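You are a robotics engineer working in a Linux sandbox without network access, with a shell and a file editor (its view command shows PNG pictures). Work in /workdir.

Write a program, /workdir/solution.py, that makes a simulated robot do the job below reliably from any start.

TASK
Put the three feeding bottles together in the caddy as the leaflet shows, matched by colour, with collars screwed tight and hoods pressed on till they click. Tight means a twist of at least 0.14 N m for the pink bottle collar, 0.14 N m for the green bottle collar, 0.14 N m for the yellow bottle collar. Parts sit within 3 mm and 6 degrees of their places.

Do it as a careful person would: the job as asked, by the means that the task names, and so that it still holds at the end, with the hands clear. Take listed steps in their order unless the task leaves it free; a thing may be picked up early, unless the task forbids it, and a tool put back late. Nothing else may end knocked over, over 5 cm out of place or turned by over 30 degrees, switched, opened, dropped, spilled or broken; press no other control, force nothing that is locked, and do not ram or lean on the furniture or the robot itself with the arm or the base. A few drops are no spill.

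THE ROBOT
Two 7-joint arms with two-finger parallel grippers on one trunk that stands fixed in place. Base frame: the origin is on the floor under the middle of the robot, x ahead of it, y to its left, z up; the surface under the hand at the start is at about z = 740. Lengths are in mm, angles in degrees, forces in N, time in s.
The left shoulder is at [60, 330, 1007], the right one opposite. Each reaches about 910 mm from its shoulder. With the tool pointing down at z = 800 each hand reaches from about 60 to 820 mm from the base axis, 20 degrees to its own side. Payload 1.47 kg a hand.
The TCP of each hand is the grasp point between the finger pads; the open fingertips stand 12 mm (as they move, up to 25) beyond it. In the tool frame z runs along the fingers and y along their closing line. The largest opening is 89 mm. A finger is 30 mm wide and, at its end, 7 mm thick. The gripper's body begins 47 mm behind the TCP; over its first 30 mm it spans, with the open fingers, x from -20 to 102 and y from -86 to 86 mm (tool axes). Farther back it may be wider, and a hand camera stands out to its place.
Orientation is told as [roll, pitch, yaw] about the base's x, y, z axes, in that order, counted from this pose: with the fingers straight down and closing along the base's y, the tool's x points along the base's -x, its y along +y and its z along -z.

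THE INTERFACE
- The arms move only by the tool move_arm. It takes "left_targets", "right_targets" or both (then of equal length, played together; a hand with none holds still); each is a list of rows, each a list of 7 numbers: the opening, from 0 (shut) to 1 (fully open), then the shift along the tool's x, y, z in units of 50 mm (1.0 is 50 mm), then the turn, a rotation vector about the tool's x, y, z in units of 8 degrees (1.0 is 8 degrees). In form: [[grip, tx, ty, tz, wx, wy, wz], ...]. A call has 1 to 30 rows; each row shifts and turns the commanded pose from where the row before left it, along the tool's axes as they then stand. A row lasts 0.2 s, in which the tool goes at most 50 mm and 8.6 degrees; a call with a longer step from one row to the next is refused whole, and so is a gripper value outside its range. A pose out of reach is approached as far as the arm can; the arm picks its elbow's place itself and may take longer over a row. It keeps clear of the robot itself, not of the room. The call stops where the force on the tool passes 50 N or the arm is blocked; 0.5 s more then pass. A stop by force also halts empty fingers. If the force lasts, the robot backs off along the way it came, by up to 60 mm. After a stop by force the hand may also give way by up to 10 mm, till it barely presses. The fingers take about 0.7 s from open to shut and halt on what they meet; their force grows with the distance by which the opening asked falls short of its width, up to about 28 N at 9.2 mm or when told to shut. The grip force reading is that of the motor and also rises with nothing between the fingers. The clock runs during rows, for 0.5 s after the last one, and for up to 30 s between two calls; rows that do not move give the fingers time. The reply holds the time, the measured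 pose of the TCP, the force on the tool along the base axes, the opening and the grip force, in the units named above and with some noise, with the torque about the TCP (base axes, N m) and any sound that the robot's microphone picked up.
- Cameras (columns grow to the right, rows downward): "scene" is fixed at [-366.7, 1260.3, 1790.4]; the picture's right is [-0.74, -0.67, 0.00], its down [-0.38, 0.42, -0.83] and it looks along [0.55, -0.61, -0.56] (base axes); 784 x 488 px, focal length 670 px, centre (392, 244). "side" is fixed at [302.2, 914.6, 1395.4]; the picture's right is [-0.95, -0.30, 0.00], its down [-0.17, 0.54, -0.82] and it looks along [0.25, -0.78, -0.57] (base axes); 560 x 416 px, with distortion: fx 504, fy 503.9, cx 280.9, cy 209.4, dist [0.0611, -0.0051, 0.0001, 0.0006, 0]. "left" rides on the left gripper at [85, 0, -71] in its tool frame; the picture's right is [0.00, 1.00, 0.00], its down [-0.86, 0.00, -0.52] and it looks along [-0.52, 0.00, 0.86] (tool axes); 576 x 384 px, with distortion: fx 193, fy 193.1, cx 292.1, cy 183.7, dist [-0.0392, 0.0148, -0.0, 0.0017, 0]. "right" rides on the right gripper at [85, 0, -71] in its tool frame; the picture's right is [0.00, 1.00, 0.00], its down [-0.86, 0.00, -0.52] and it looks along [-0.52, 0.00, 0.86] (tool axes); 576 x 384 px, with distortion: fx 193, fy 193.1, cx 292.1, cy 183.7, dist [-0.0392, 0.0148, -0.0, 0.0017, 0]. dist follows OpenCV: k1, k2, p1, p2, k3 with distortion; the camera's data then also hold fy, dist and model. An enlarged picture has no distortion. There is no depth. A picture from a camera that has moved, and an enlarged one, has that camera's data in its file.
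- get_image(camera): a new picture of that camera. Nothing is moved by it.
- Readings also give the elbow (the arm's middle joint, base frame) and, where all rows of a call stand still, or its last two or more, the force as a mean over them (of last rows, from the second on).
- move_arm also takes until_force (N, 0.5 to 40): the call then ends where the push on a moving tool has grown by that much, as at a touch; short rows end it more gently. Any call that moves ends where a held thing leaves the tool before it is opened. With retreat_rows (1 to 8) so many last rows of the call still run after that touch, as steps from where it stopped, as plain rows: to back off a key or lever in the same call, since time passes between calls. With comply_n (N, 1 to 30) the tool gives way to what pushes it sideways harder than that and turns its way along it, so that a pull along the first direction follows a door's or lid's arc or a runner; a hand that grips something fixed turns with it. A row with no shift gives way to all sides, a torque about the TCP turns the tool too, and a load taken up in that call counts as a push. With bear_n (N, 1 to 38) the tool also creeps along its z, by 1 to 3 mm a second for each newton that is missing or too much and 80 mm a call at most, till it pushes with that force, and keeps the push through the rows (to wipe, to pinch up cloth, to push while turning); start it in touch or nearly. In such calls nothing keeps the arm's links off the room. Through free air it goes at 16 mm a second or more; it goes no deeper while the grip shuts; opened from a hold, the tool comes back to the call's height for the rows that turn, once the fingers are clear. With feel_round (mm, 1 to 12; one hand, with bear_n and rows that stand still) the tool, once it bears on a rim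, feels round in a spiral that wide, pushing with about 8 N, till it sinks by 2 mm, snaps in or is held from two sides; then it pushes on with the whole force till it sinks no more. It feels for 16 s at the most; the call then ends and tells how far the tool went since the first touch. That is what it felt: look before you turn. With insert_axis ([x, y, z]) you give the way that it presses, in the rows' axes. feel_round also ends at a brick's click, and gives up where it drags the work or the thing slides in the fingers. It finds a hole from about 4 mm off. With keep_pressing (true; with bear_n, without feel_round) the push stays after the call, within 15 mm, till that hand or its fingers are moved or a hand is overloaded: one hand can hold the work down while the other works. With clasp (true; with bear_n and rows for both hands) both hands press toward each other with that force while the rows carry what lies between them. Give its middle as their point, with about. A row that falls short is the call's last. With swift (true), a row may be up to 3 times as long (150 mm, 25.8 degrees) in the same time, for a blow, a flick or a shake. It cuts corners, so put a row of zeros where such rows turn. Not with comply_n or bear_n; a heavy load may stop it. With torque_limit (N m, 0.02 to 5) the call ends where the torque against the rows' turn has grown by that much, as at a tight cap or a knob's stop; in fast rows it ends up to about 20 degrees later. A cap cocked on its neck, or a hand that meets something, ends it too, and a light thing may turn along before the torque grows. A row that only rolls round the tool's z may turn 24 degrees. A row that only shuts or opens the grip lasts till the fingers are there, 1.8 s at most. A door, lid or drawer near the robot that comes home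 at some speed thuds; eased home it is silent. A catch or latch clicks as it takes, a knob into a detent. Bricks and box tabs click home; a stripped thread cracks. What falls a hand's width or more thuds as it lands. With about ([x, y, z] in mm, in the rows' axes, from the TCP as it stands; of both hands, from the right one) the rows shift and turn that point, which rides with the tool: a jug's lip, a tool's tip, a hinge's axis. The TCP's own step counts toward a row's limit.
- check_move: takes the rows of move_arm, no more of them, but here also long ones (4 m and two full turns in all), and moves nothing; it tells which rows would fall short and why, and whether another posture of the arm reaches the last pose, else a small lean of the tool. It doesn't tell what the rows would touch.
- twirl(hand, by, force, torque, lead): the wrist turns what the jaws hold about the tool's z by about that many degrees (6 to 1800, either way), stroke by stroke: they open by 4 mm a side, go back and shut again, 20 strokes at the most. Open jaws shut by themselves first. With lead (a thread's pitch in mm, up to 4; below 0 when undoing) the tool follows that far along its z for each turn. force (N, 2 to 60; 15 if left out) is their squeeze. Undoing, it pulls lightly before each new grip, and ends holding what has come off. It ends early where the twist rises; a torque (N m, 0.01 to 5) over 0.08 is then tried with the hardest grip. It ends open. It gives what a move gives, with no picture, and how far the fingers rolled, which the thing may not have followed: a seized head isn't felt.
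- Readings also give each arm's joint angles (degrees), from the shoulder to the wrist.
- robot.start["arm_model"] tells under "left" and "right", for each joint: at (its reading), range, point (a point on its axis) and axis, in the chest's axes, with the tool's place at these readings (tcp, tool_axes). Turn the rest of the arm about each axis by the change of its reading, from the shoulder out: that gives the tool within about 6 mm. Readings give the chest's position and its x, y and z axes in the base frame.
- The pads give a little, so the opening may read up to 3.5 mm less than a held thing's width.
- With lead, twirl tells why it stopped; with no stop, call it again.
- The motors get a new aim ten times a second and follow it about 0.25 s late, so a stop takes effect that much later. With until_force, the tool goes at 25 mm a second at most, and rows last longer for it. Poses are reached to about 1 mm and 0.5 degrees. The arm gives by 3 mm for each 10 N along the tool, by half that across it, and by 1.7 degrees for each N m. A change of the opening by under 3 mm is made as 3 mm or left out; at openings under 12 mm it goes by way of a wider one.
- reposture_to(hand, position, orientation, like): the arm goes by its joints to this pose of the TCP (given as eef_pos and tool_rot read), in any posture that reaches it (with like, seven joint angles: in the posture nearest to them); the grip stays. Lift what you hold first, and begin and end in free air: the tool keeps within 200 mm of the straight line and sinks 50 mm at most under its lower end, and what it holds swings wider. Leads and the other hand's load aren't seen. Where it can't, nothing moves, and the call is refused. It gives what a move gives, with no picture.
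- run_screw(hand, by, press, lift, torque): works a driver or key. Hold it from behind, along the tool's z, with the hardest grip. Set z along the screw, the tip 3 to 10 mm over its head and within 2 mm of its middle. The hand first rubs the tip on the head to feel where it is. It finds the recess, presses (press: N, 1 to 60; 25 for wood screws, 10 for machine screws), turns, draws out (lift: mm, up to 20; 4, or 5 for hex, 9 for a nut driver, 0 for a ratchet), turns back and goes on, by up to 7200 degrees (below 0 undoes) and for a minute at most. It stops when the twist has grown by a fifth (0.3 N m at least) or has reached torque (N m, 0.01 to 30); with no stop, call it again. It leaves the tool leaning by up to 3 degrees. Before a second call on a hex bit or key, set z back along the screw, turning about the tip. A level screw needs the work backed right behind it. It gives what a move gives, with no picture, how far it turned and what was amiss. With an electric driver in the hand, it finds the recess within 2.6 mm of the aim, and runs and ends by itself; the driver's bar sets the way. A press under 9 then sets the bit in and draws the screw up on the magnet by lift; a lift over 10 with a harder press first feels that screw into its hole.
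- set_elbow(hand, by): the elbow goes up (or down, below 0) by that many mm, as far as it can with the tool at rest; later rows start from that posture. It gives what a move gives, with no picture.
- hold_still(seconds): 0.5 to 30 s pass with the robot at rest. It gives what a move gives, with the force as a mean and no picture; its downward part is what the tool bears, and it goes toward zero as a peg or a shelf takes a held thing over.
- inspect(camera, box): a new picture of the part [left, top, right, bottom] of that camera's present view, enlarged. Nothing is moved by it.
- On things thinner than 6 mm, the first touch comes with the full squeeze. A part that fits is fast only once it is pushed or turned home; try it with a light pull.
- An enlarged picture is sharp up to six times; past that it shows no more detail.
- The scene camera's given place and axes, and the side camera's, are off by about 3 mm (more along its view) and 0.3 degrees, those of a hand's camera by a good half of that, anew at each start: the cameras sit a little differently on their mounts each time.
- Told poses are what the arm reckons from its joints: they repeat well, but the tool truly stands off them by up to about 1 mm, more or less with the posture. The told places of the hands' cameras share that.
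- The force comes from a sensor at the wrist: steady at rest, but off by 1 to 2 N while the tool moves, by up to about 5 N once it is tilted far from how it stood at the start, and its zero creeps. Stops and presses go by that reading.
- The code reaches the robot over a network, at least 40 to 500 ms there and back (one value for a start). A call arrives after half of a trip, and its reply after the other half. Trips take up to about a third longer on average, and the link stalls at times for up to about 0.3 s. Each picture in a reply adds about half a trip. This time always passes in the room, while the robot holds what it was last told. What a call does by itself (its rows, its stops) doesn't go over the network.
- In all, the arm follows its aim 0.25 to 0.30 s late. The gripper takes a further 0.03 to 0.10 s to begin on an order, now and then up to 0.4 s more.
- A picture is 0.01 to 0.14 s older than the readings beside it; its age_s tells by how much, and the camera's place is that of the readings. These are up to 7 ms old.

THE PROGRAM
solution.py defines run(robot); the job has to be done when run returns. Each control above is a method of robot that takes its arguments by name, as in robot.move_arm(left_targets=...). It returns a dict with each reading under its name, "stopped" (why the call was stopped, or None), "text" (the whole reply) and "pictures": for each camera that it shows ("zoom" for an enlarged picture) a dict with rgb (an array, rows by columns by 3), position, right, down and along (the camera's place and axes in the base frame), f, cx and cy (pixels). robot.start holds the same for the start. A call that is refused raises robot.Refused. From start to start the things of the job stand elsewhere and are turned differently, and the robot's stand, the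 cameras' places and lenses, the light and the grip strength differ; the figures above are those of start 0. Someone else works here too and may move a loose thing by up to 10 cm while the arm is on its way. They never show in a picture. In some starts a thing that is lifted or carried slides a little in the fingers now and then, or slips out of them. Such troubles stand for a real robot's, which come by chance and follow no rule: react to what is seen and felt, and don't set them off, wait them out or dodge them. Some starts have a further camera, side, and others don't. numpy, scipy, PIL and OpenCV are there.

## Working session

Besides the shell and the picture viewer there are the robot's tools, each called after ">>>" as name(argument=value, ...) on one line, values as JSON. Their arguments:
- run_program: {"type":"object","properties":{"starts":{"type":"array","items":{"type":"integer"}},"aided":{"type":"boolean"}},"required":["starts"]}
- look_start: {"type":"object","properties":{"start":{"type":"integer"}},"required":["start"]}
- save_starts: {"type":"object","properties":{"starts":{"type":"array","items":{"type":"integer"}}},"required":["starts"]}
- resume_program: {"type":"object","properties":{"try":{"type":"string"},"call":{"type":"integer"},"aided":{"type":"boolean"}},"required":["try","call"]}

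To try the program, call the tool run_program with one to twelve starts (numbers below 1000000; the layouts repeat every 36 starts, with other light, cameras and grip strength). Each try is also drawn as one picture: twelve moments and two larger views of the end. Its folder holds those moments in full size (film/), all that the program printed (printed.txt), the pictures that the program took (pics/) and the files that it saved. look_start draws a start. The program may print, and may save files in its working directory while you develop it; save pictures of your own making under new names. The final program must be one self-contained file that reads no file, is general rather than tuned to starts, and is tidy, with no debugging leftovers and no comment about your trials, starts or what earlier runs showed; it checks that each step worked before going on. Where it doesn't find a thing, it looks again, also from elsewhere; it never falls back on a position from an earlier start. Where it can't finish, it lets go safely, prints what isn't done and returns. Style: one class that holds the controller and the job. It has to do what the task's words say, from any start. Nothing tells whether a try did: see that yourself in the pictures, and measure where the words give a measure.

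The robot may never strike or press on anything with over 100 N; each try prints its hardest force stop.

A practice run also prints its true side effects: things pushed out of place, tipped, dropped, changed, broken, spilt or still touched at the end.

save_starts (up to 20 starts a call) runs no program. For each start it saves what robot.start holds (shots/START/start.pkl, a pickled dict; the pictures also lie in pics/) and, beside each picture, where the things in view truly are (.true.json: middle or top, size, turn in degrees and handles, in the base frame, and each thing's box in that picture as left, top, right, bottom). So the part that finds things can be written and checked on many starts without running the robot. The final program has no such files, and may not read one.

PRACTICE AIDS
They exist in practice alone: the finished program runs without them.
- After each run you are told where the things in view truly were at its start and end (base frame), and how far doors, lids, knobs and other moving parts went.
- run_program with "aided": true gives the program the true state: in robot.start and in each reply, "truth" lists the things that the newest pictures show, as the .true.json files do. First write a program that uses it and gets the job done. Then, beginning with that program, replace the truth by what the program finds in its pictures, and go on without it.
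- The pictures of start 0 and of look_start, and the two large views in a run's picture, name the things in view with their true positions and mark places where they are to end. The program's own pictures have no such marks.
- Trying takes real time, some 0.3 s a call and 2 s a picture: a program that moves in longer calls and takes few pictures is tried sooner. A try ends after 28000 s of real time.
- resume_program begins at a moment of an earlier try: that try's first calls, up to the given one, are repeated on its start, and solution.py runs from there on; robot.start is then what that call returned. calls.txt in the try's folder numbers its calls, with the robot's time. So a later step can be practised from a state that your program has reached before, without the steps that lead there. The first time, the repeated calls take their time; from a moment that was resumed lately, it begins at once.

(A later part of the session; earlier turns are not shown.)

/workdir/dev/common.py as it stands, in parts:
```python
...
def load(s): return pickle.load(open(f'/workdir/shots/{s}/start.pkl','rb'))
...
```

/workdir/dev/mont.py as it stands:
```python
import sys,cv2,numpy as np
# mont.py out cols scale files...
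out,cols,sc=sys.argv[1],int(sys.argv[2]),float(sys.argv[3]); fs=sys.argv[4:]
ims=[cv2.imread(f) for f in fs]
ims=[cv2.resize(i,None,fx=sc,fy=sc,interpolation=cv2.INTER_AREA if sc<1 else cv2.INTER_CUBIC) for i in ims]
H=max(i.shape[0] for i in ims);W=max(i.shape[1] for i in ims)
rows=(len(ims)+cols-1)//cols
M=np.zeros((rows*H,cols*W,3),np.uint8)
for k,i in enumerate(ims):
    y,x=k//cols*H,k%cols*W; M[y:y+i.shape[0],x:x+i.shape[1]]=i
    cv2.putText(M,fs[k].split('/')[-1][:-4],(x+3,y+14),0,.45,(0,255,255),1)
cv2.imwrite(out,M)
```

>>> run_program(starts=[21], aided=true)

```text
start 21: the program ran to its end; ended at 137 s after 101 calls; force stops 0; side effects: none; picture: runs/006_start21/film.png
truly, at the start (base frame, mm): bottle caddy middle [525.0, 3.0, 755.0], turned -91.0 degrees; pink feeding bottle middle [602.0, 477.0, 800.0], turned -91.0 degrees; vent tube middle [587.0, -169.0, 773.0], turned 98.0 degrees; teat middle [609.0, 86.0, 761.0], turned -93.0 degrees; green feeding bottle middle [689.0, 118.0, 800.0], turned 31.0 degrees; vent tube middle [553.0, -388.0, 773.0], turned -58.0 degrees; teat middle [606.0, -304.0, 761.0], turned -17.0 degrees; yellow feeding bottle middle [822.0, 297.0, 800.0], turned -154.0 degrees; vent tube middle [407.0, -345.0, 773.0], turned 145.0 degrees; teat middle [425.0, -133.0, 761.0], turned -150.0 degrees; pink bottle collar middle [452.0, -209.0, 750.0], turned -93.0 degrees; pink bottle hood middle [645.0, 356.0, 765.0], turned 7.0 degrees; green bottle collar middle [481.0, -314.0, 750.0], turned -84.0 degrees; green bottle hood middle [502.0, 240.0, 765.0], turned 167.0 degrees; yellow bottle collar middle [372.0, -21.0, 750.0], turned -50.0 degrees; yellow bottle hood middle [459.0, 422.0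, 765.0], turned -95.0 degrees
truly, at the end (base frame, mm): bottle caddy middle [525.0, 3.0, 755.0], turned -91.0 degrees; pink feeding bottle middle [602.0, 477.0, 800.0], turned -91.0 degrees; vent tube middle [604.0, 66.0, 753.0], turned -123.0 degrees; teat middle [609.0, 86.0, 761.0], turned -93.0 degrees; green feeding bottle middle [689.0, 118.0, 800.0], turned 31.0 degrees; vent tube middle [553.0, -388.0, 773.0], turned -58.0 degrees; teat middle [606.0, -304.0, 761.0], turned -17.0 degrees; yellow feeding bottle middle [822.0, 297.0, 800.0], turned -154.0 degrees; vent tube middle [407.0, -345.0, 773.0], turned 145.0 degrees; teat middle [605.0, -47.0, 751.0], turned -17.0 degrees; pink bottle collar middle [452.0, -209.0, 750.0], turned -93.0 degrees; pink bottle hood middle [645.0, 356.0, 765.0], turned 7.0 degrees; green bottle collar middle [524.0, 2.0, 756.0], turned 129.0 degrees; green bottle hood middle [502.0, 240.0, 765.0], turned 167.0 degrees; yellow bottle collar middle [372.0, -21.0, 750.0], turned -50.0 degrees; yellow bottle hood middle [459.0, 422.0, 765.0], turned -95.0 degrees
, -132.9, 769.1] [0.0, 0.0, -179.9] F [0.0, -0.1, 0.0] M [0.01, 0.0, -0.01] o 19.2 28.3 
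grip None t 73.7 [424.7, -132.9, 769.1] [0.0, 0.0, -179.9] F [-0.3, 0.1, 0.1] M [-0.02, -0.03, -0.01] o 19.2 28.2 
go [ 425 -133  799] t 74.8 [424.8, -133.5, 798.9] [0.0, 0.0, -179.9] F [-0.3, 0.1, -0.2] M [-0.03, -0.05, 0.0] o 19.2 27.8 
go [525   3 925] t 80.5 [524.9, 3.5, 924.7] [0.0, 0.0, -179.9] F [-0.2, -0.1, -0.1] M [0.01, -0.04, -0.01] o 19.2 27.9 
go [525   3 885] t 84.2 [524.8, 3.6, 884.3] [0.0, 0.0, -179.9] F [0.2, 0.2, 0.2] M [-0.03, 0.02, -0.01] o 19.2 27.9 
grip None t 85.0 [524.8, 3.5, 884.5] [0.0, 0.0, -179.9] F [-0.2, 0.1, 0.2] M [-0.02, -0.04, 0.0] o 19.2 27.6 
grip 0.6 t 86.3 [524.8, 3.5, 884.5] [0.0, 0.0, -179.9] F [-0.1, 0.2, 0.1] M [-0.03, -0.03, 0.0] o 53.6 0.1 
go [ 481 -314  764] t 94.5 [481.2, -314.9, 764.8] [0.0, 0.1, -179.9] F [0.0, 0.4, 0.1] M [-0.05, -0.01, 0.0] o 75.6 0.1 
grip 0 t 96.2 [481.2, -314.5, 765.0] [-0.1, 0.1, -179.9] F [0.7, -0.3, 2.5] M [-0.05, 0.04, 0.02] o 50.4 28.1 
grip None t 97.0 [481.1, -314.5, 765.0] [-0.1, 0.1, -179.9] F [0.5, -0.6, 2.6] M [0.03, 0.0, -0.01] o 50.4 28.1 
go [ 481 -314  794] t 98.2 [481.3, -314.8, 794.3] [0.0, 0.1, -180.0] F [0.1, 0.2, -0.3] M [-0.03, 0.01, 0.0] o 50.4 27.6 
go [525   3 940] t 104.7 [525.0, 2.6, 939.8] [0.0, 0.1, -180.0] F [0.0, -0.1, 0.0] M [0.01, -0.01, 0.0] o 50.4 27.7 
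go [525   3 870] t 110.3 [525.3, 2.2, 870.9] [0.0, 0.1, -180.0] F [0.3, 0.1, 0.1] M [-0.02, 0.05, 0.01] o 50.4 27.9 
grip None t 111.0 [525.2, 2.3, 870.9] [0.0, 0.1, -180.0] F [0.1, 0.2, 0.2] M [-0.04, 0.01, 0.01] o 50.4 27.9 
   TRUE bottle caddy [525.0, 3.0, 755.0] -91.0 0 [740.0, 770.0]
   TRUE green bottle collar [526.0, 2.0, 856.0] -83.0 0 [846.0, 866.0]
twirl t 132.6 [524.7, 2.2, 866.6] [0.4, -0.3, -150.2] F [0.3, 0.0, 0.2] M [0.01, 0.05, -0.01] o 0.0 21.2 ['heard: thud', 'fingers rolled: 150.0', 'strokes: 2', 'stopped: the grip shut on nothing']
   TRUE bottle caddy [525.0, 3.0, 755.0] -91.0 0 [740.0, 770.0]
twirl t 134.8 [524.7, 2.2, 866.6] [0.4, -0.3, -150.2] F [0.1, 0.2, 0.2] M [-0.02, 0.02, -0.01] o 0.0 21.1 ['fingers rolled: 0.0', 'strokes: 0', 'stopped: the jaws are shut, and hold nothing']
   TRUE bottle caddy [525.0, 3.0, 755.0] -91.0 0 [740.0, 770.0]
twirl t 137.0 [524.7, 2.2, 866.6] [0.4, -0.3, -150.2] F [0.1, 0.1, 0.5] M [0.0, 0.03, -0.01] o 0.0 20.8 ['fingers rolled: 0.0', 'strokes: 0', 'stopped: the jaws are shut, and hold nothing']
   TRUE bottle caddy [525.0, 3.0, 755.0] -91.0 0 [740.0, 770.0]
```

```bash
cd /workdir; head -22 runs/006_start21/printed.txt | cut -c1-230
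```

```text
go [689 118 828] t 10.2 [441.8, 193.4, 1052.3] [-0.1, 0.1, -81.0] F [-0.1, 0.1, 0.2] M [-0.01, -0.01, 0.0] o 88.8 0.0 
grip 0 t 11.6 [441.8, 193.4, 1052.3] [-0.1, 0.1, -81.0] F [-0.1, 0.1, -0.1] M [-0.01, -0.02, 0.0] o 0.0 22.4 
grip None t 12.4 [441.8, 193.4, 1052.3] [-0.1, 0.1, -81.0] F [-0.1, 0.1, -0.3] M [-0.02, -0.02, 0.01] o 0.0 22.6 
go [689 118 858] t 14.0 [441.8, 193.4, 1052.3] [-0.1, 0.1, -81.0] F [0.0, -0.2, 0.2] M [0.02, 0.0, 0.0] o 0.0 22.9 
go [525   3 875] t 16.7 [441.8, 193.4, 1052.3] [-0.1, 0.1, -81.0] F [0.0, 0.0, -0.1] M [0.01, 0.0, 0.01] o 0.0 22.6 
go [525   3 820] t 40.0 [441.8, 193.4, 1052.3] [-0.1, 0.1, -81.0] F [-0.2, -0.3, -0.1] M [0.05, -0.03, 0.01] o 0.0 22.3 
grip None t 40.8 [441.8, 193.4, 1052.3] [-0.1, 0.1, -81.0] F [-0.4, 0.1, -0.2] M [-0.01, -0.06, 0.01] o 0.0 22.3 
grip 0.8 t 42.3 [441.8, 193.4, 1052.3] [-0.1, 0.1, -81.0] F [0.0, 0.3, -0.1] M [-0.04, 0.01, 0.0] o 71.2 0.0 
   TRUE bottle caddy [525.0, 3.0, 755.0] -91.0 0 [740.0, 770.0]
go [ 587 -169  818] t 50.6 [587.1, -169.3, 817.8] [0.1, -0.1, -179.9] F [0.0, -0.2, 0.1] M [0.02, -0.01, 0.0] o 44.4 0.1 
grip 0 t 51.8 [587.6, -168.3, 820.3] [-0.1, 0.1, -179.9] F [-0.1, 0.9, 3.2] M [0.06, -0.05, -0.01] o 18.0 27.8 
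grip None t 52.6 [587.6, -168.3, 820.3] [-0.1, 0.1, -179.9] F [-0.1, 0.9, 3.2] M [0.06, -0.05, -0.01] o 18.0 27.9 
go [ 587 -169  848] t 53.8 [586.8, -168.4, 847.8] [0.1, -0.1, -179.9] F [0.2, 0.3, -0.3] M [-0.04, 0.02, -0.01] o 18.0 27.9 
go [525   3 950] t 58.0 [525.1, 3.0, 949.7] [0.1, -0.1, -180.0] F [0.1, 0.1, 0.0] M [-0.02, -0.01, 0.01] o 17.6 28.1 
go [525   3 880] t 63.6 [524.9, 3.5, 880.5] [0.1, -0.1, -179.9] F [0.0, 0.3, 0.0] M [-0.04, 0.0, 0.0] o 17.6 27.5 
grip None t 64.4 [524.9, 3.4, 880.5] [0.1, -0.1, -179.9] F [-0.1, 0.2, 0.0] M [-0.03, -0.02, 0.0] o 17.6 27.7 
grip 0.4 t 65.6 [525.0, 3.4, 880.5] [0.1, -0.1, -179.9] F [-0.1, 0.3, 0.3] M [-0.04, -0.02, 0.0] o 35.2 0.0 
go [ 425 -133  769] t 71.7 [424.7, -132.9, 768.9] [0.0, 0.0, -179.9] F [-0.1, 0.0, 0.2] M [0.0, -0.01, -0.01] o 53.2 0.0 
grip 0 t 72.9 [424.6, -132.9, 769.1] [0.0, 0.0, -179.9] F [0.0, -0.1, 0.0] M [0.01, 0.0, -0.01] o 19.2 28.3 
grip None t 73.7 [424.7, -132.9, 769.1] [0.0, 0.0, -179.9] F [-0.3, 0.1, 0.1] M [-0.02, -0.03, -0.01] o 19.2 28.2 
go [ 425 -133  799] t 74.8 [424.8, -133.5, 798.9] [0.0, 0.0, -179.9] F [-0.3, 0.1, -0.2] M [-0.03, -0.05, 0.0] o 19.2 27.8 
go [525   3 925] t 80.5 [524.9, 3.5, 924.7] [0.0, 0.0, -179.9] F [-0.2, -0.1, -0.1] M [0.01, -0.04, -0.01] o 19.2 27.9 
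```

View /workdir/runs/006_start21/film.png

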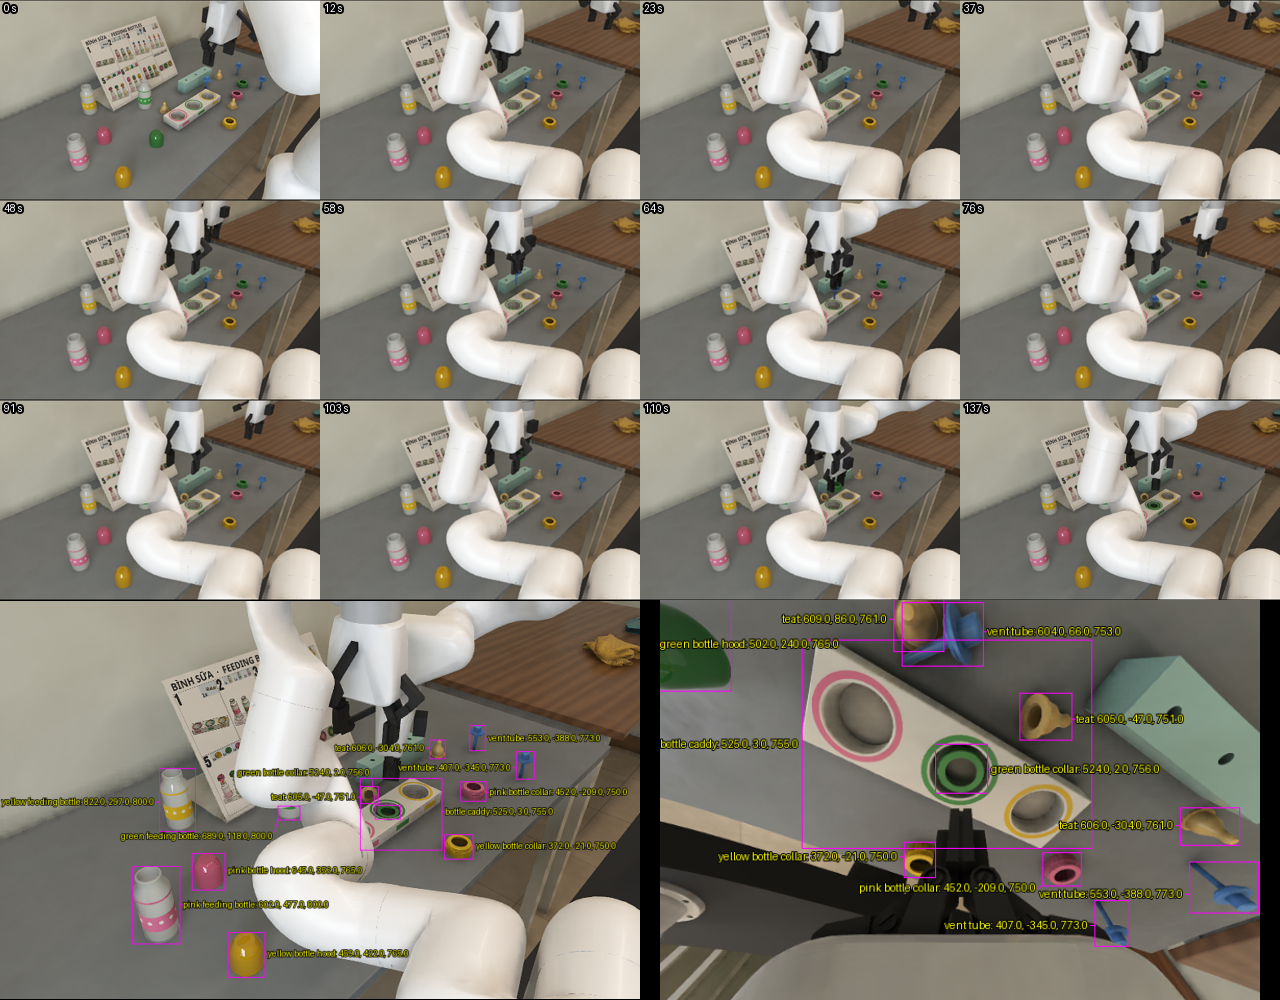

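```bash
cd /workdir/dev; cat > kin.py <<'E'
import numpy as np
from scipy.spatial.transform import Rotation as Rot
def fk(m,q,chest=(0,0,1007.)):
    R=np.eye(3); t=np.zeros(3); pts=[]; axs=[]
    for p,a,q0,qi in zip(m['point'],m['axis'],m['at'],q):
        p=np.array(p); a=np.array(a); a=a/np.linalg.norm(a)
        pts.append(R@p+t+chest); axs.append(R@a)
        Ri=Rot.from_rotvec(a*np.radians(qi-q0)).as_matrix()
        t=t+R@(p-Ri@p); R=R@Ri
    return R@np.array(m['tcp'])+t+chest, R@np.array(m['tool_axes']).T, np.array(pts), np.array(axs)
E
python3 - <<'E'
from common import *
from kin import *
np.set_printoptions(precision=1,suppress=True,linewidth=200)
for s in (0,1,2,3,9,21,27): d=load(s); print(s,d['left_eef_pos'],d['left_joint angles'],d['right_joint angles'])
for h in('left','right'):
    m=load(21)['arm_model'][h]
    p,R,pts,ax=fk(m,[0]*7); print(h,p,R,pts,ax,sep='\n')
    print([ (q,round(np.linalg.norm((lambda P:P[4]-P[1])(fk(m,[0,0,0,q,0,0,0])[2])))) for q in range(0,182,15)])
E
```

```text
0 [500.9, 405.3, 1059.6] [-63.9, -10.2, 49.7, 108.6, 7.9, 78.1, 163.8] [30.4, -3.8, 0.2, 115.3, 0.0, 68.5, -149.3]
1 [434.7, 158.3, 1069.7] [39.9, -13.4, -13.4, 113.7, -3.2, 79.4, -152.7] [80.4, -31.1, -45.8, 117.5, -22.0, 85.6, -139.3]
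2 [436.5, 154.7, 1011.2] [39.7, -12.3, -13.5, 122.3, -3.1, 69.6, -152.5] [77.3, -37.0, -45.1, 124.7, -25.5, 84.0, -138.5]
3 [390.1, 33.4, 1093.4] [34.0, -6.7, 7.3, 103.4, 0.8, 83.2, -138.7] [-64.1, -13.5, 42.7, 119.1, 9.6, 71.1, 154.7]
9 [607.0, 208.0, 984.7] [-26.1, 23.0, 47.3, 92.0, -17.5, 72.7, -155.9] [101.4, -45.8, -69.0, 113.7, -42.1, 87.3, -137.1]
21 [369.9, 127.9, 1077.5] [61.1, -23.2, -22.4, 119.5, -8.7, 82.2, -138.5] [77.0, -38.2, -42.9, 120.1, -24.9, 89.8, -139.1]
27 [462.8, 16.0, 1030.3] [24.9, 6.4, 13.8, 99.0, -1.6, 74.8, -140.8] [-67.8, -23.4, 44.2, 117.0, 16.3, 80.6, 151.2]
left
[ -40.8  330.1 1889.4]
[[-1.  0.  0.]
 [-0. -1.  0.]
 [ 0.  0.  1.]]
[[  60.   330.  1007. ]
 [  60.   330.  1007. ]
 [  60.1  330.  1300. ]
 [ 112.5  330.1 1300. ]
 [  35.1  330.  1642.6]
 [  35.1  330.  1642.6]
 [ -40.8  330.1 1739.6]]
[[ 0.  0. -1.]
 [-0.  1.  0.]
 [-0. -0. -1.]
 [-0.  1. -0.]
 [-0. -0. -1.]
 [-0.  1. -0.]
 [-0. -0. -1.]]
[(0, 636), (15, 647), (30, 648), (45, 637), (60, 615), (75, 583), (90, 542), (105, 491), (120, 431), (135, 365), (150, 293), (165, 217), (180, 139)]
right
[ -41.  -330.  1889.3]
[[-1. -0. -0.]
 [ 0. -1.  0.]
 [-0.  0.  1.]]
[[  60.  -330.  1007. ]
 [  60.  -330.  1007. ]
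 [  60.  -330.  1300. ]
 [ 112.5 -329.9 1300. ]
 [  35.  -330.  1642.5]
 [  35.  -330.  1642.5]
 [ -41.  -329.9 1739.5]]
[[ 0.  0.  1.]
 [-0.  1.  0.]
 [-0.  0.  1.]
 [ 0.  1. -0.]
 [-0.  0.  1.]
 [ 0.  1. -0.]
 [-0.  0.  1.]]
[(0, 636), (15, 647), (30, 648), (45, 637), (60, 615), (75, 583), (90, 542), (105, 491), (120, 431), (135, 365), (150, 293), (165, 217), (180, 139)]
```

```bash
cd /workdir; cat > dev/base.py <<'E'
import numpy as np, cv2, time
from scipy.spatial.transform import Rotation as Rot
R0=np.diag([-1.,1,-1]); D=np.diag([1.,-1,-1])
SH={'left':np.array([60,330,1007.]),'right':np.array([60,-330,1007.])}
def rot(r,p,y): return Rot.from_euler('xyz',[r,p,y],degrees=True).as_matrix()@R0
def mat(o): return (Rot.from_rotvec([o[1],-o[0],0],degrees=True)*Rot.from_euler('z',o[2],degrees=True)).as_matrix()@D
def ori(h,t=0): return np.array([t*np.cos(np.radians(h)),t*np.sin(np.radians(h)),h])
def unmat(R,near):
    z=R[:,2]; a=np.degrees(np.arctan2(np.hypot(z[0],z[1]),-z[2])); l=z[:2]/max(np.hypot(z[0],z[1]),1e-9)*a
    x=Rot.from_rotvec([l[1],-l[0],0],degrees=True).inv().apply(R[:,0]); h=np.degrees(np.arctan2(x[1],x[0]))
    return np.array([l[0],l[1],near+(h-near+180)%360-180])
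class B:
    def __init__(s,robot):
        s.r=robot; s.last=robot.start; s.grip={'left':1.,'right':1.}
        s.cmd={h:s.pose(h) for h in s.grip}
        for h in s.grip:
            if s.last[h+'_opening']<80: s.grip[h]=0. if s.last[h+'_grasp_force']>5 else s.last[h+'_opening']/89
    def pose(s,h):
        p=np.array(s.last[h+'_eef_pos'],float); d=p-SH[h]
        near=np.degrees(np.arctan2(d[1],d[0]))+(1 if h=='left' else -1)*s.last[h+'_joint angles'][6]
        return p, unmat(rot(*s.last[h+'_tool_rot']),near)
    def rows(s,h,p,o,step=45.,turn=8.,grip=None):
        p0,o0=s.cmd[h]; p=np.array(p,float)
        n=max(1,int(np.ceil(max(np.linalg.norm(p-p0)/step,np.linalg.norm(o-o0)/turn))))
        g=s.grip[h] if grip is None else grip
        s.grip[h]=g
        out=[]
        for i in range(n):
            Ri=mat(o0+(o-o0)*i/n); Rj=mat(o0+(o-o0)*(i+1)/n)
            out.append([g,*(Ri.T@(p-p0)/n/50),*(Rot.from_matrix(Ri.T@Rj).as_rotvec(degrees=True)/8)])
        return [[float(x) for x in r] for r in out]
    def go(s,h,p,o=None,step=45.,turn=7.5,grip=None,quiet=False,**k):
        if o is None: o=s.cmd[h][1]
        rows=s.rows(h,p,o,step,turn,grip)
        for i in range(0,len(rows),30):
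            s.last=s.r.move_arm(**{h+'_targets':rows[i:i+30]},**k)
            if s.last['stopped']: break
        s.cmd[h]=(np.array(p,float),o)
        short=np.linalg.norm(s.pose(h)[0]-p)>5
        if s.last['stopped'] or k or short: s.cmd[h]=(s.pose(h)[0],o)
        if not quiet or s.last['stopped'] or short: s.show(h,'go',np.round(p,1))
        if short and not k: raise RuntimeError('short')
        return s.last
    def still(s,h,g=None,n=1,**k):
        if g is not None: s.grip[h]=g
        s.last=s.r.move_arm(**{h+'_targets':[[s.grip[h],0,0,0,0,0,0]]*n},**k); s.show(h,'grip',g); return s.last
    def show(s,h,*a):
        L=s.last
        extra=[l for l in L['text'].split('\n') if not l.startswith(('time','left','right','chest'))]
        print(*a,'t',L['time'],L[h+'_eef_pos'],np.round(s.pose(h)[1],1),'F',L[h+'_force'],'M',L[h+'_moment'],'o',L[h+'_opening'],L[h+'_grasp_force'],'J',np.round(L[h+'_joint angles']).astype(int),extra or '')
    def true(s,*names):
        T=s.r.get_image(camera='side')['truth']
        for t in T:
            if any(n in t['name'] for n in names) and (t['centre'][2]>801 or 'caddy' in t['name']): print('   TRUE',t['name'],t['centre'],t['yaw'],t['tilt'],t['foot_top_z'])
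    def zoom(s,cam,P,w):
        c=s.r.get_image(camera=cam)['pictures'][cam]
        u=proj(c,P); h=w*2/3; H,W=c['rgb'].shape[:2]
        u=np.clip(u,[w,h],[W-w,H-h])
        return s.r.inspect(camera=cam,box=[int(u[0]-w),int(u[1]-h),int(u[0]+w),int(u[1]+h)])
def proj(c,P):
    d=np.asarray(P,float)-c['position']; z=d@c['along']
    return np.array([c['cx']+c['f']*(d@c['right'])/z,c['cy']+c['f']*(d@c['down'])/z]).T
E
cat dev/base.py > solution.py; cat >> solution.py <<'E'
def run(robot):
    b=B(robot); H=(525,3)
    def pick(h,xy,z,yaw,g0):
        b.go(h,[*b.cmd[h][0][:2],1000],quiet=True)
        b.go(h,[*xy,1000],ori(yaw),grip=g0,quiet=True)
        b.go(h,[*xy,z+50],quiet=True); b.zoom(h,[*xy,760],100)
        b.go(h,[*xy,z],step=15); b.still(h,0)
        b.go(h,[*xy,z+30],step=10,quiet=True); b.go(h,[*xy,1000],quiet=True); b.zoom(h,b.cmd[h][0]-[0,0,20],120)
    def place(h,yaw,z0,z1,f,g):
        b.go(h,[*H,1000],ori(yaw),quiet=True); b.go(h,[*H,z0]); b.zoom(h,b.cmd[h][0]-[0,0,30],120)
        b.go(h,[*H,z1],step=3,until_force=f); b.still(h); b.zoom('side',[*H,860],50)
    b.go('right',[400,-350,1050],ori(0))
    b.go('left',[450,200,1050],ori(0))
    pick('left',(689,118),828,-30,1.)
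    place('left',-90,875,820,5,0); b.still('left',.8); b.true('green','caddy')
    b.go('left',[*H,1000],quiet=True); b.go('left',[450,350,1000],ori(0),quiet=True)
    pick('right',(587,-169),740+56+24,0,.5)
    place('right',0,950,875,3,0); b.still('right',.4); b.true('green','vent')
    pick('right',(425,-133),740+5+24,0,.6)
    place('right',0,925,885,3,0); b.still('right',.6); b.true('green','teat')
    pick('right',(481,-314),740+3+22,0,.85)
    place('right',0,940,870,4,0); b.true('green','teat','caddy')
    for i in range(3):
        b.last=robot.twirl(hand='right',by=360,force=15,torque=.2,lead=3); b.show('right','twirl'); b.true('green','caddy')
E
```

```text
(no output)
```

>>> run_program(starts=[21], aided=true)

```text
start 21: the program ran to its end; ended at 178 s after 93 calls; force stops 0; side effects: none; picture: runs/007_start21/film.png
truly, at the start (base frame, mm): bottle caddy middle [525.0, 3.0, 755.0], turned -91.0 degrees; pink feeding bottle middle [602.0, 477.0, 800.0], turned -91.0 degrees; vent tube middle [587.0, -169.0, 773.0], turned 98.0 degrees; teat middle [609.0, 86.0, 761.0], turned -93.0 degrees; green feeding bottle middle [689.0, 118.0, 800.0], turned 31.0 degrees; vent tube middle [553.0, -388.0, 773.0], turned -58.0 degrees; teat middle [606.0, -304.0, 761.0], turned -17.0 degrees; yellow feeding bottle middle [822.0, 297.0, 800.0], turned -154.0 degrees; vent tube middle [407.0, -345.0, 773.0], turned 145.0 degrees; teat middle [425.0, -133.0, 761.0], turned -150.0 degrees; pink bottle collar middle [452.0, -209.0, 750.0], turned -93.0 degrees; pink bottle hood middle [645.0, 356.0, 765.0], turned 7.0 degrees; green bottle collar middle [481.0, -314.0, 750.0], turned -84.0 degrees; green bottle hood middle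 [502.0, 240.0, 765.0], turned 167.0 degrees; yellow bottle collar middle [372.0, -21.0, 750.0], turned -50.0 degrees; yellow bottle hood middle [459.0, 422.0, 765.0], turned -95.0 degrees
truly, at the end (base frame, mm): bottle caddy middle [525.0, 3.0, 755.0], turned -91.0 degrees; pink feeding bottle middle [602.0, 477.0, 800.0], turned -91.0 degrees; teat middle [609.0, 86.0, 761.0], turned -93.0 degrees; green feeding bottle middle [526.0, 3.0, 806.0], turned 2.0 degrees; vent tube middle [553.0, -388.0, 773.0], turned -58.0 degrees; teat middle [606.0, -304.0, 761.0], turned -17.0 degrees; yellow feeding bottle middle [822.0, 297.0, 800.0], turned -154.0 degrees; vent tube middle [407.0, -345.0, 773.0], turned 145.0 degrees; teat middle [526.0, 3.0, 890.0], turned -136.0 degrees; pink bottle collar middle [452.0, -209.0, 750.0], turned -93.0 degrees; pink bottle hood middle [645.0, 356.0, 765.0], turned 7.0 degrees; green bottle collar middle [526.0, 3.0, 868.0], turned -82.0 degrees; green bottle hood middle [502.0, 240.0, 765.0], turned 167.0 degrees; yellow bottle collar middle [372.0, -21.0, 750.0], turned -50.0 degrees; yellow bottle hood middle [459.0, 422.0, 765.0], turned -95.0 degrees; leaflet middle [859.0, 27.0, 873.0], turned -88.0 degrees
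24.5, 3.1, 922.3] [0.2 0.3 0. ] F [0.0, 0.0, 0.4] M [0.01, -0.01, 0.01] o 53.6 0.1 J [ 46  22 -12  97   5  62  32] 
   TRUE green feeding bottle [526.0, 3.0, 806.0] -28.0 0 [746.0, 867.0]
   TRUE teat [526.0, 2.0, 890.0] -163.0 0 [869.0, 912.0]
go [ 481 -314  765] t 76.9 [481.8, -313.1, 763.5] [0.1 0.3 0. ] F [-0.1, 0.1, 0.2] M [-0.03, -0.03, 0.01] o 75.6 0.0 J [ 30  15 -26 139  15  28  -9] 
grip 0 t 78.6 [481.8, -313.2, 763.9] [0.2 0.3 0. ] F [0.0, 0.0, 0.2] M [0.0, 0.0, 0.01] o 50.8 27.6 J [ 30  15 -26 139  15  28  -9] 
go [525   3 940] t 84.8 [525.6, 2.9, 939.5] [0.2 0.3 0. ] F [-0.1, 0.5, 0.2] M [-0.07, -0.03, 0.01] o 50.8 27.7 J [ 46  21 -12  95   5  64  32] 
go [525   3 870] t 89.7 [525.2, 3.4, 885.5] [0.3 0.3 0. ] F [0.1, -0.1, 0.2] M [0.0, -0.05, 0.0] o 50.8 27.7 J [ 46  24 -12 100   6  57  32] ["stopped in row 21 (right hand): the force on the tool changed by as much as was asked; the commanded pose now lies on the row's line, as far along as the tool got"]
grip None t 90.4 [525.2, 3.5, 885.5] [0.2 0.3 0. ] F [0.1, 0.1, 0.2] M [-0.04, -0.01, 0.0] o 50.8 28.0 J [ 46  24 -12  99   6  57  32] 
   TRUE bottle caddy [525.0, 3.0, 755.0] -91.0 0 [740.0, 770.0]
   TRUE green feeding bottle [525.0, 3.0, 807.0] -28.0 0 [746.0, 867.0]
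   TRUE teat [525.0, 3.0, 891.0] -162.0 0 [869.0, 912.0]
   TRUE green bottle collar [525.0, 3.0, 871.0] -84.0 0 [861.0, 881.0]
twirl t 119.6 [524.9, 2.4, 884.4] [-0.4  0.1  0.9] F [0.2, 0.2, 0.0] M [-0.02, 0.04, 0.0] o 74.4 0.0 J [38 24 -3 99  2 57 34] ['fingers rolled: 360.0', 'strokes: 4']
   TRUE bottle caddy [525.0, 3.0, 755.0] -91.0 0 [740.0, 770.0]
   TRUE green feeding bottle [526.0, 3.0, 806.0] 120.0 0 [746.0, 867.0]
   TRUE green bottle collar [526.0, 3.0, 870.0] -83.0 0 [860.0, 880.0]
twirl t 148.7 [526.5, 3.4, 883.2] [-0.7 -0.   0.2] F [0.3, 0.0, 0.4] M [-0.01, 0.05, 0.0] o 74.4 0.1 J [33 25  2 98 -1 58 36] ['fingers rolled: 360.0', 'strokes: 4']
   TRUE bottle caddy [525.0, 3.0, 755.0] -91.0 0 [740.0, 770.0]
   TRUE green feeding bottle [526.0, 3.0, 806.0] -93.0 0 [746.0, 867.0]
   TRUE green bottle collar [526.0, 3.0, 869.0] -83.0 0 [859.0, 879.0]
twirl t 177.7 [526.3, 2.5, 883.1] [-0.8 -0.1  0.3] F [0.5, 0.1, -0.3] M [-0.01, 0.08, 0.01] o 74.4 0.1 J [31 25  5 98 -2 58 36] ['fingers rolled: 360.0', 'strokes: 4']
   TRUE bottle caddy [525.0, 3.0, 755.0] -91.0 0 [740.0, 770.0]
   TRUE green feeding bottle [526.0, 3.0, 806.0] 2.0 0 [746.0, 867.0]
   TRUE green bottle collar [526.0, 3.0, 868.0] -82.0 0 [858.0, 878.0]
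```

```bash
cd /workdir; cat $(ls -d runs/* | tail -1)/printed.txt | cut -c1-300
```

```text
go [ 400 -350 1050] t 5.6 [400.0, -350.3, 1048.4] [0.1 0.3 0. ] F [-0.4, 0.5, 0.0] M [-0.08, -0.05, -0.01] o 88.8 0.0 J [ 26 -30 -23 129 -11  79   8] 
go [ 450  200 1050] t 11.2 [450.1, 200.3, 1050.3] [-0.1  0.1  0.1] F [0.1, 0.1, 0.0] M [-0.02, 0.02, 0.0] o 88.8 0.1 J [ 28 -13  -8 117  -2  76  20] 
go [689 118 828] t 17.0 [689.1, 118.4, 828.2] [ -0.1  -0.  -30.1] F [0.0, 0.1, 0.4] M [-0.01, 0.0, 0.0] o 88.8 0.0 J [ 24  47  -8  71   7  62 -15] 
grip 0 t 18.7 [689.0, 118.4, 828.1] [ -0.2   0.  -30.1] F [-0.2, -0.1, 0.2] M [0.02, -0.03, 0.0] o 54.0 27.9 J [ 24  47  -8  71   7  62 -15] 
go [525   3 875] t 25.0 [525.6, 3.6, 875.5] [  0.1  -0.  -90. ] F [-0.3, -0.5, 0.2] M [0.07, -0.04, 0.0] o 54.0 27.6 J [ 33  24   2 101  -1  55 -54] 
go [525   3 820] t 29.1 [525.7, 3.5, 834.2] [  0.    0.1 -90. ] F [-0.1, 0.0, 1.0] M [0.03, 0.03, 0.01] o 54.0 27.7 J [ 33  27   3 103  -2  50 -54] ["stopped in row 17 (left hand): the force on the tool changed by as much as was asked; the commanded pose now lies on the row's line, as far along as t
grip None t 29.9 [525.7, 3.5, 834.2] [  0.    0.1 -90. ] F [-0.1, 0.1, 0.4] M [0.0, 0.01, 0.01] o 54.0 28.1 J [ 33  27   3 103  -2  50 -54] 
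grip 0.8 t 31.0 [525.7, 3.5, 834.1] [  0.    0.1 -90. ] F [0.0, 0.0, 0.4] M [0.0, 0.01, 0.01] o 70.8 0.0 J [ 33  27   3 103  -2  50 -54] 
   TRUE bottle caddy [525.0, 3.0, 755.0] -91.0 0 [740.0, 770.0]
   TRUE green feeding bottle [526.0, 3.0, 806.0] -28.0 0 [746.0, 867.0]
go [ 587 -169  820] t 41.0 [587.5, -167.5, 820.1] [0.2 0.4 0. ] F [0.0, 0.1, 0.2] M [0.0, 0.0, 0.0] o 44.8 0.0 J [ 33  27 -18 108  11  46  10] 
grip 0 t 42.2 [587.5, -167.6, 820.2] [0.2 0.4 0. ] F [-0.1, 0.3, -0.2] M [-0.03, -0.01, 0.0] o 18.0 27.9 J [ 33  27 -18 108  11  46  10] 
go [525   3 950] t 47.5 [525.3, 3.4, 951.1] [0.2 0.3 0. ] F [-0.3, 0.2, -0.3] M [-0.02, -0.05, 0.0] o 18.0 27.8 J [ 47  21 -14  94   5  66  32] 
go [525   3 875] t 52.4 [525.3, 4.0, 897.3] [0.2 0.2 0. ] F [-0.4, 0.0, 0.1] M [0.0, -0.08, 0.01] o 17.6 28.2 J [ 46  24 -13  98   6  59  32] ["stopped in row 20 (right hand): the force on the tool changed by as much as was asked; the commanded pose now lies on the row's line, as far along as the to
grip None t 53.1 [525.4, 4.0, 897.2] [0.2 0.2 0. ] F [-0.2, 0.3, -0.3] M [-0.04, -0.03, 0.01] o 17.6 28.4 J [ 46  24 -13  98   6  59  32] 
grip 0.4 t 54.3 [525.4, 4.0, 897.2] [0.2 0.2 0. ] F [-0.2, 0.2, -0.1] M [-0.02, -0.03, 0.01] o 35.6 0.0 J [ 46  24 -13  98   6  59  32] 
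   TRUE vent tube [525.0, 4.0, 850.0] 100.0 0 [817.0, 883.0]
   TRUE green feeding bottle [526.0, 3.0, 806.0] -28.0 0 [746.0, 867.0]
go [ 425 -133  769] t 60.3 [425.5, -133.2, 768.2] [0.1 0.2 0. ] F [-0.3, 0.1, 0.1] M [-0.02, -0.04, -0.01] o 53.6 0.0 J [ 44  12 -15 141   7  27  23] 
grip 0 t 61.5 [425.2, -132.8, 768.4] [0.2 0.3 0.1] F [-0.3, 0.4, 0.5] M [-0.06, -0.03, -0.01] o 19.6 28.0 J [ 44  12 -15 141   7  27  23] 
go [525   3 925] t 66.8 [524.6, 2.9, 925.3] [0.2 0.3 0.1] F [-0.3, 0.4, 0.7] M [-0.06, -0.04, 0.01] o 18.0 28.0 J [ 46  22 -13  96   5  62  32] 
go [525   3 885] t 68.1 [524.5, 3.0, 922.3] [0.2 0.2 0. ] F [-0.2, -0.2, 0.7] M [0.02, -0.02, 0.01] o 18.0 28.1 J [ 46  22 -12  97   5  62  32] ["stopped in row 3 (right hand): the force on the tool changed by as much as was asked; the commanded pose now lies on the row's line, as far along as the t
grip None t 68.9 [524.5, 3.1, 922.3] [0.2 0.3 0. ] F [-0.2, -0.1, 0.3] M [0.02, -0.03, 0.01] o 18.0 27.8 J [ 46  22 -12  97   5  62  32] 
grip 0.6 t 70.2 [524.5, 3.1, 922.3] [0.2 0.3 0. ] F [0.0, 0.0, 0.4] M [0.01, -0.01, 0.01] o 53.6 0.1 J [ 46  22 -12  97   5  62  32] 
   TRUE green feeding bottle [526.0, 3.0, 806.0] -28.0 0 [746.0, 867.0]
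   TRUE teat [526.0, 2.0, 890.0] -163.0 0 [869.0, 912.0]
go [ 481 -314  765] t 76.9 [481.8, -313.1, 763.5] [0.1 0.3 0. ] F [-0.1, 0.1, 0.2] M [-0.03, -0.03, 0.01] o 75.6 0.0 J [ 30  15 -26 139  15  28  -9] 
grip 0 t 78.6 [481.8, -313.2, 763.9] [0.2 0.3 0. ] F [0.0, 0.0, 0.2] M [0.0, 0.0, 0.01] o 50.8 27.6 J [ 30  15 -26 139  15  28  -9] 
go [525   3 940] t 84.8 [525.6, 2.9, 939.5] [0.2 0.3 0. ] F [-0.1, 0.5, 0.2] M [-0.07, -0.03, 0.01] o 50.8 27.7 J [ 46  21 -12  95   5  64  32] 
go [525   3 870] t 89.7 [525.2, 3.4, 885.5] [0.3 0.3 0. ] F [0.1, -0.1, 0.2] M [0.0, -0.05, 0.0] o 50.8 27.7 J [ 46  24 -12 100   6  57  32] ["stopped in row 21 (right hand): the force on the tool changed by as much as was asked; the commanded pose now lies on the row's line, as far along as the too
grip None t 90.4 [525.2, 3.5, 885.5] [0.2 0.3 0. ] F [0.1, 0.1, 0.2] M [-0.04, -0.01, 0.0] o 50.8 28.0 J [ 46  24 -12  99   6  57  32] 
   TRUE bottle caddy [525.0, 3.0, 755.0] -91.0 0 [740.0, 770.0]
   TRUE green feeding bottle [525.0, 3.0, 807.0] -28.0 0 [746.0, 867.0]
   TRUE teat [525.0, 3.0, 891.0] -162.0 0 [869.0, 912.0]
   TRUE green bottle collar [525.0, 3.0, 871.0] -84.0 0 [861.0, 881.0]
twirl t 119.6 [524.9, 2.4, 884.4] [-0.4  0.1  0.9] F [0.2, 0.2, 0.0] M [-0.02, 0.04, 0.0] o 74.4 0.0 J [38 24 -3 99  2 57 34] ['fingers rolled: 360.0', 'strokes: 4']
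   TRUE bottle caddy [525.0, 3.0, 755.0] -91.0 0 [740.0, 770.0]
   TRUE green feeding bottle [526.0, 3.0, 806.0] 120.0 0 [746.0, 867.0]
   TRUE green bottle collar [526.0, 3.0, 870.0] -83.0 0 [860.0, 880.0]
twirl t 148.7 [526.5, 3.4, 883.2] [-0.7 -0.   0.2] F [0.3, 0.0, 0.4] M [-0.01, 0.05, 0.0] o 74.4 0.1 J [33 25  2 98 -1 58 36] ['fingers rolled: 360.0', 'strokes: 4']
   TRUE bottle caddy [525.0, 3.0, 755.0] -91.0 0 [740.0, 770.0]
   TRUE green feeding bottle [526.0, 3.0, 806.0] -93.0 0 [746.0, 867.0]
   TRUE green bottle collar [526.0, 3.0, 869.0] -83.0 0 [859.0, 879.0]
twirl t 177.7 [526.3, 2.5, 883.1] [-0.8 -0.1  0.3] F [0.5, 0.1, -0.3] M [-0.01, 0.08, 0.01] o 74.4 0.1 J [31 25  5 98 -2 58 36] ['fingers rolled: 360.0', 'strokes: 4']
   TRUE bottle caddy [525.0, 3.0, 755.0] -91.0 0 [740.0, 770.0]
   TRUE green feeding bottle [526.0, 3.0, 806.0] 2.0 0 [746.0, 867.0]
   TRUE green bottle collar [526.0, 3.0, 868.0] -82.0 0 [858.0, 878.0]
```

```bash
cd /workdir/runs/007_start21; tail -22 calls.txt | tr '\n' ';'; python3 /workdir/dev/mont.py /workdir/tmp/m.png 4 0.75 $(ls pics/*zoom.png)
```

```text
72 75.5 s inspect;73 76.9 s move_arm;74 78.6 s move_arm;75 79.8 s move_arm;76 81.4 s move_arm;77 81.5 s get_image;78 81.5 s inspect;79 83.8 s move_arm;80 84.8 s move_arm;81 84.8 s get_image;82 84.9 s inspect;83 89.7 s move_arm;84 90.4 s move_arm;85 90.5 s get_image;86 90.6 s inspect;87 90.7 s get_image;88 119.6 s twirl;89 119.7 s get_image;90 148.7 s twirl;91 148.8 s get_image;92 177.7 s twirl;93 177.8 s get_image;
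```

View /workdir/tmp/m.png

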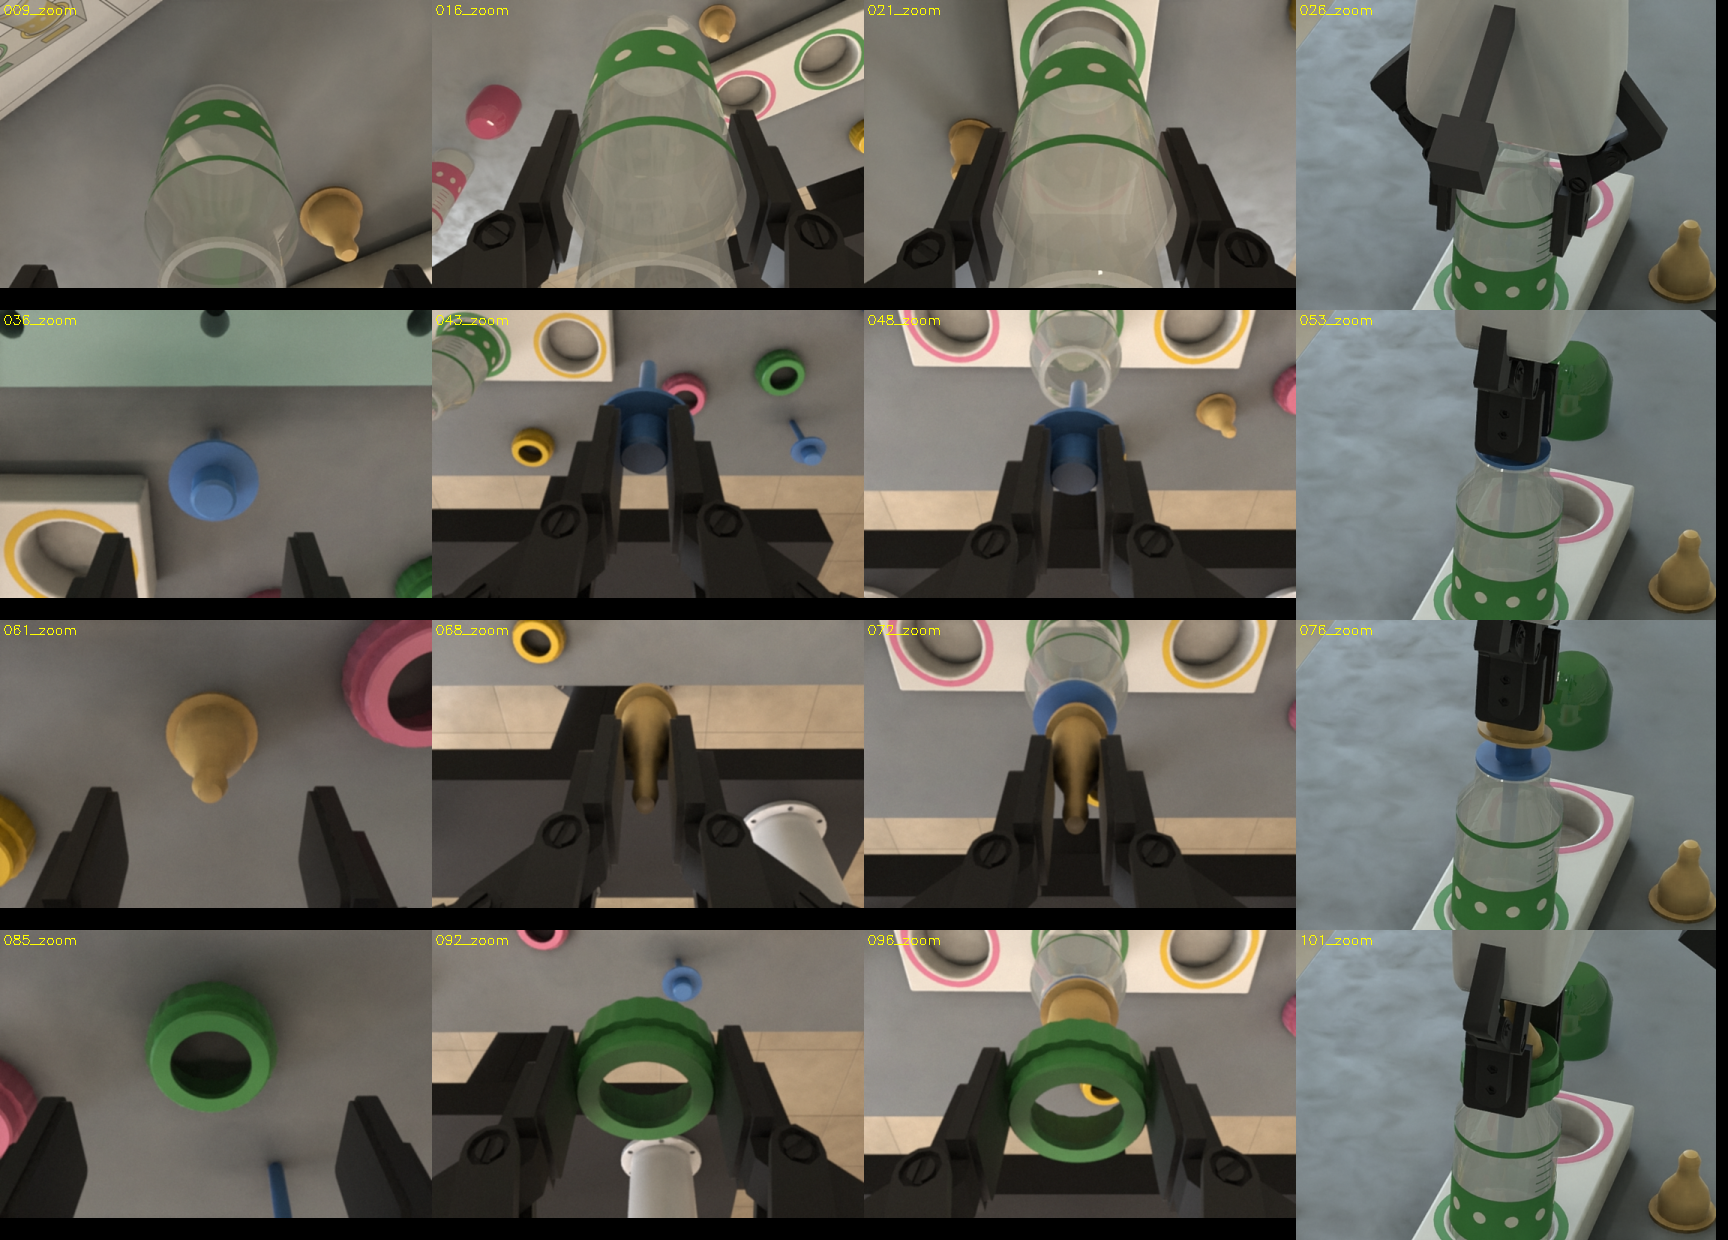

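```bash
cd /workdir; sed -i 's/s.r=robot; s.last=robot.start;/s.r=robot; s.last=robot.hold_still(seconds=.5);/; s/extra or .. *)/str(extra)[:70] if extra else "")/' dev/base.py; cat dev/base.py > solution.py; cat >> solution.py <<'E'
def run(robot):
    b=B(robot); h='right'
    for k in range(10):
        f=(5,10,15,15,20,20,25,25,30,30)[k]
        b.last=robot.move_arm(right_targets=[[0,0,0,0,0,0,0]]*3+[[0,0,0,0,0,0,1]]*15+[[0,0,0,0,0,0,0]]*2,bear_n=f,torque_limit=.4); b.show(h,'turn',f); b.true('green f','green bottle c','caddy')
        b.still(h,.72)
        o=b.pose(h)[1]; n=int(round(-o[2]/20))
        if n>0: b.last=robot.move_arm(right_targets=[[.72,0,0,0,0,0,o[2]/n/8]]*n)
        b.still(h,0)
E
```

```text
(no output)
```

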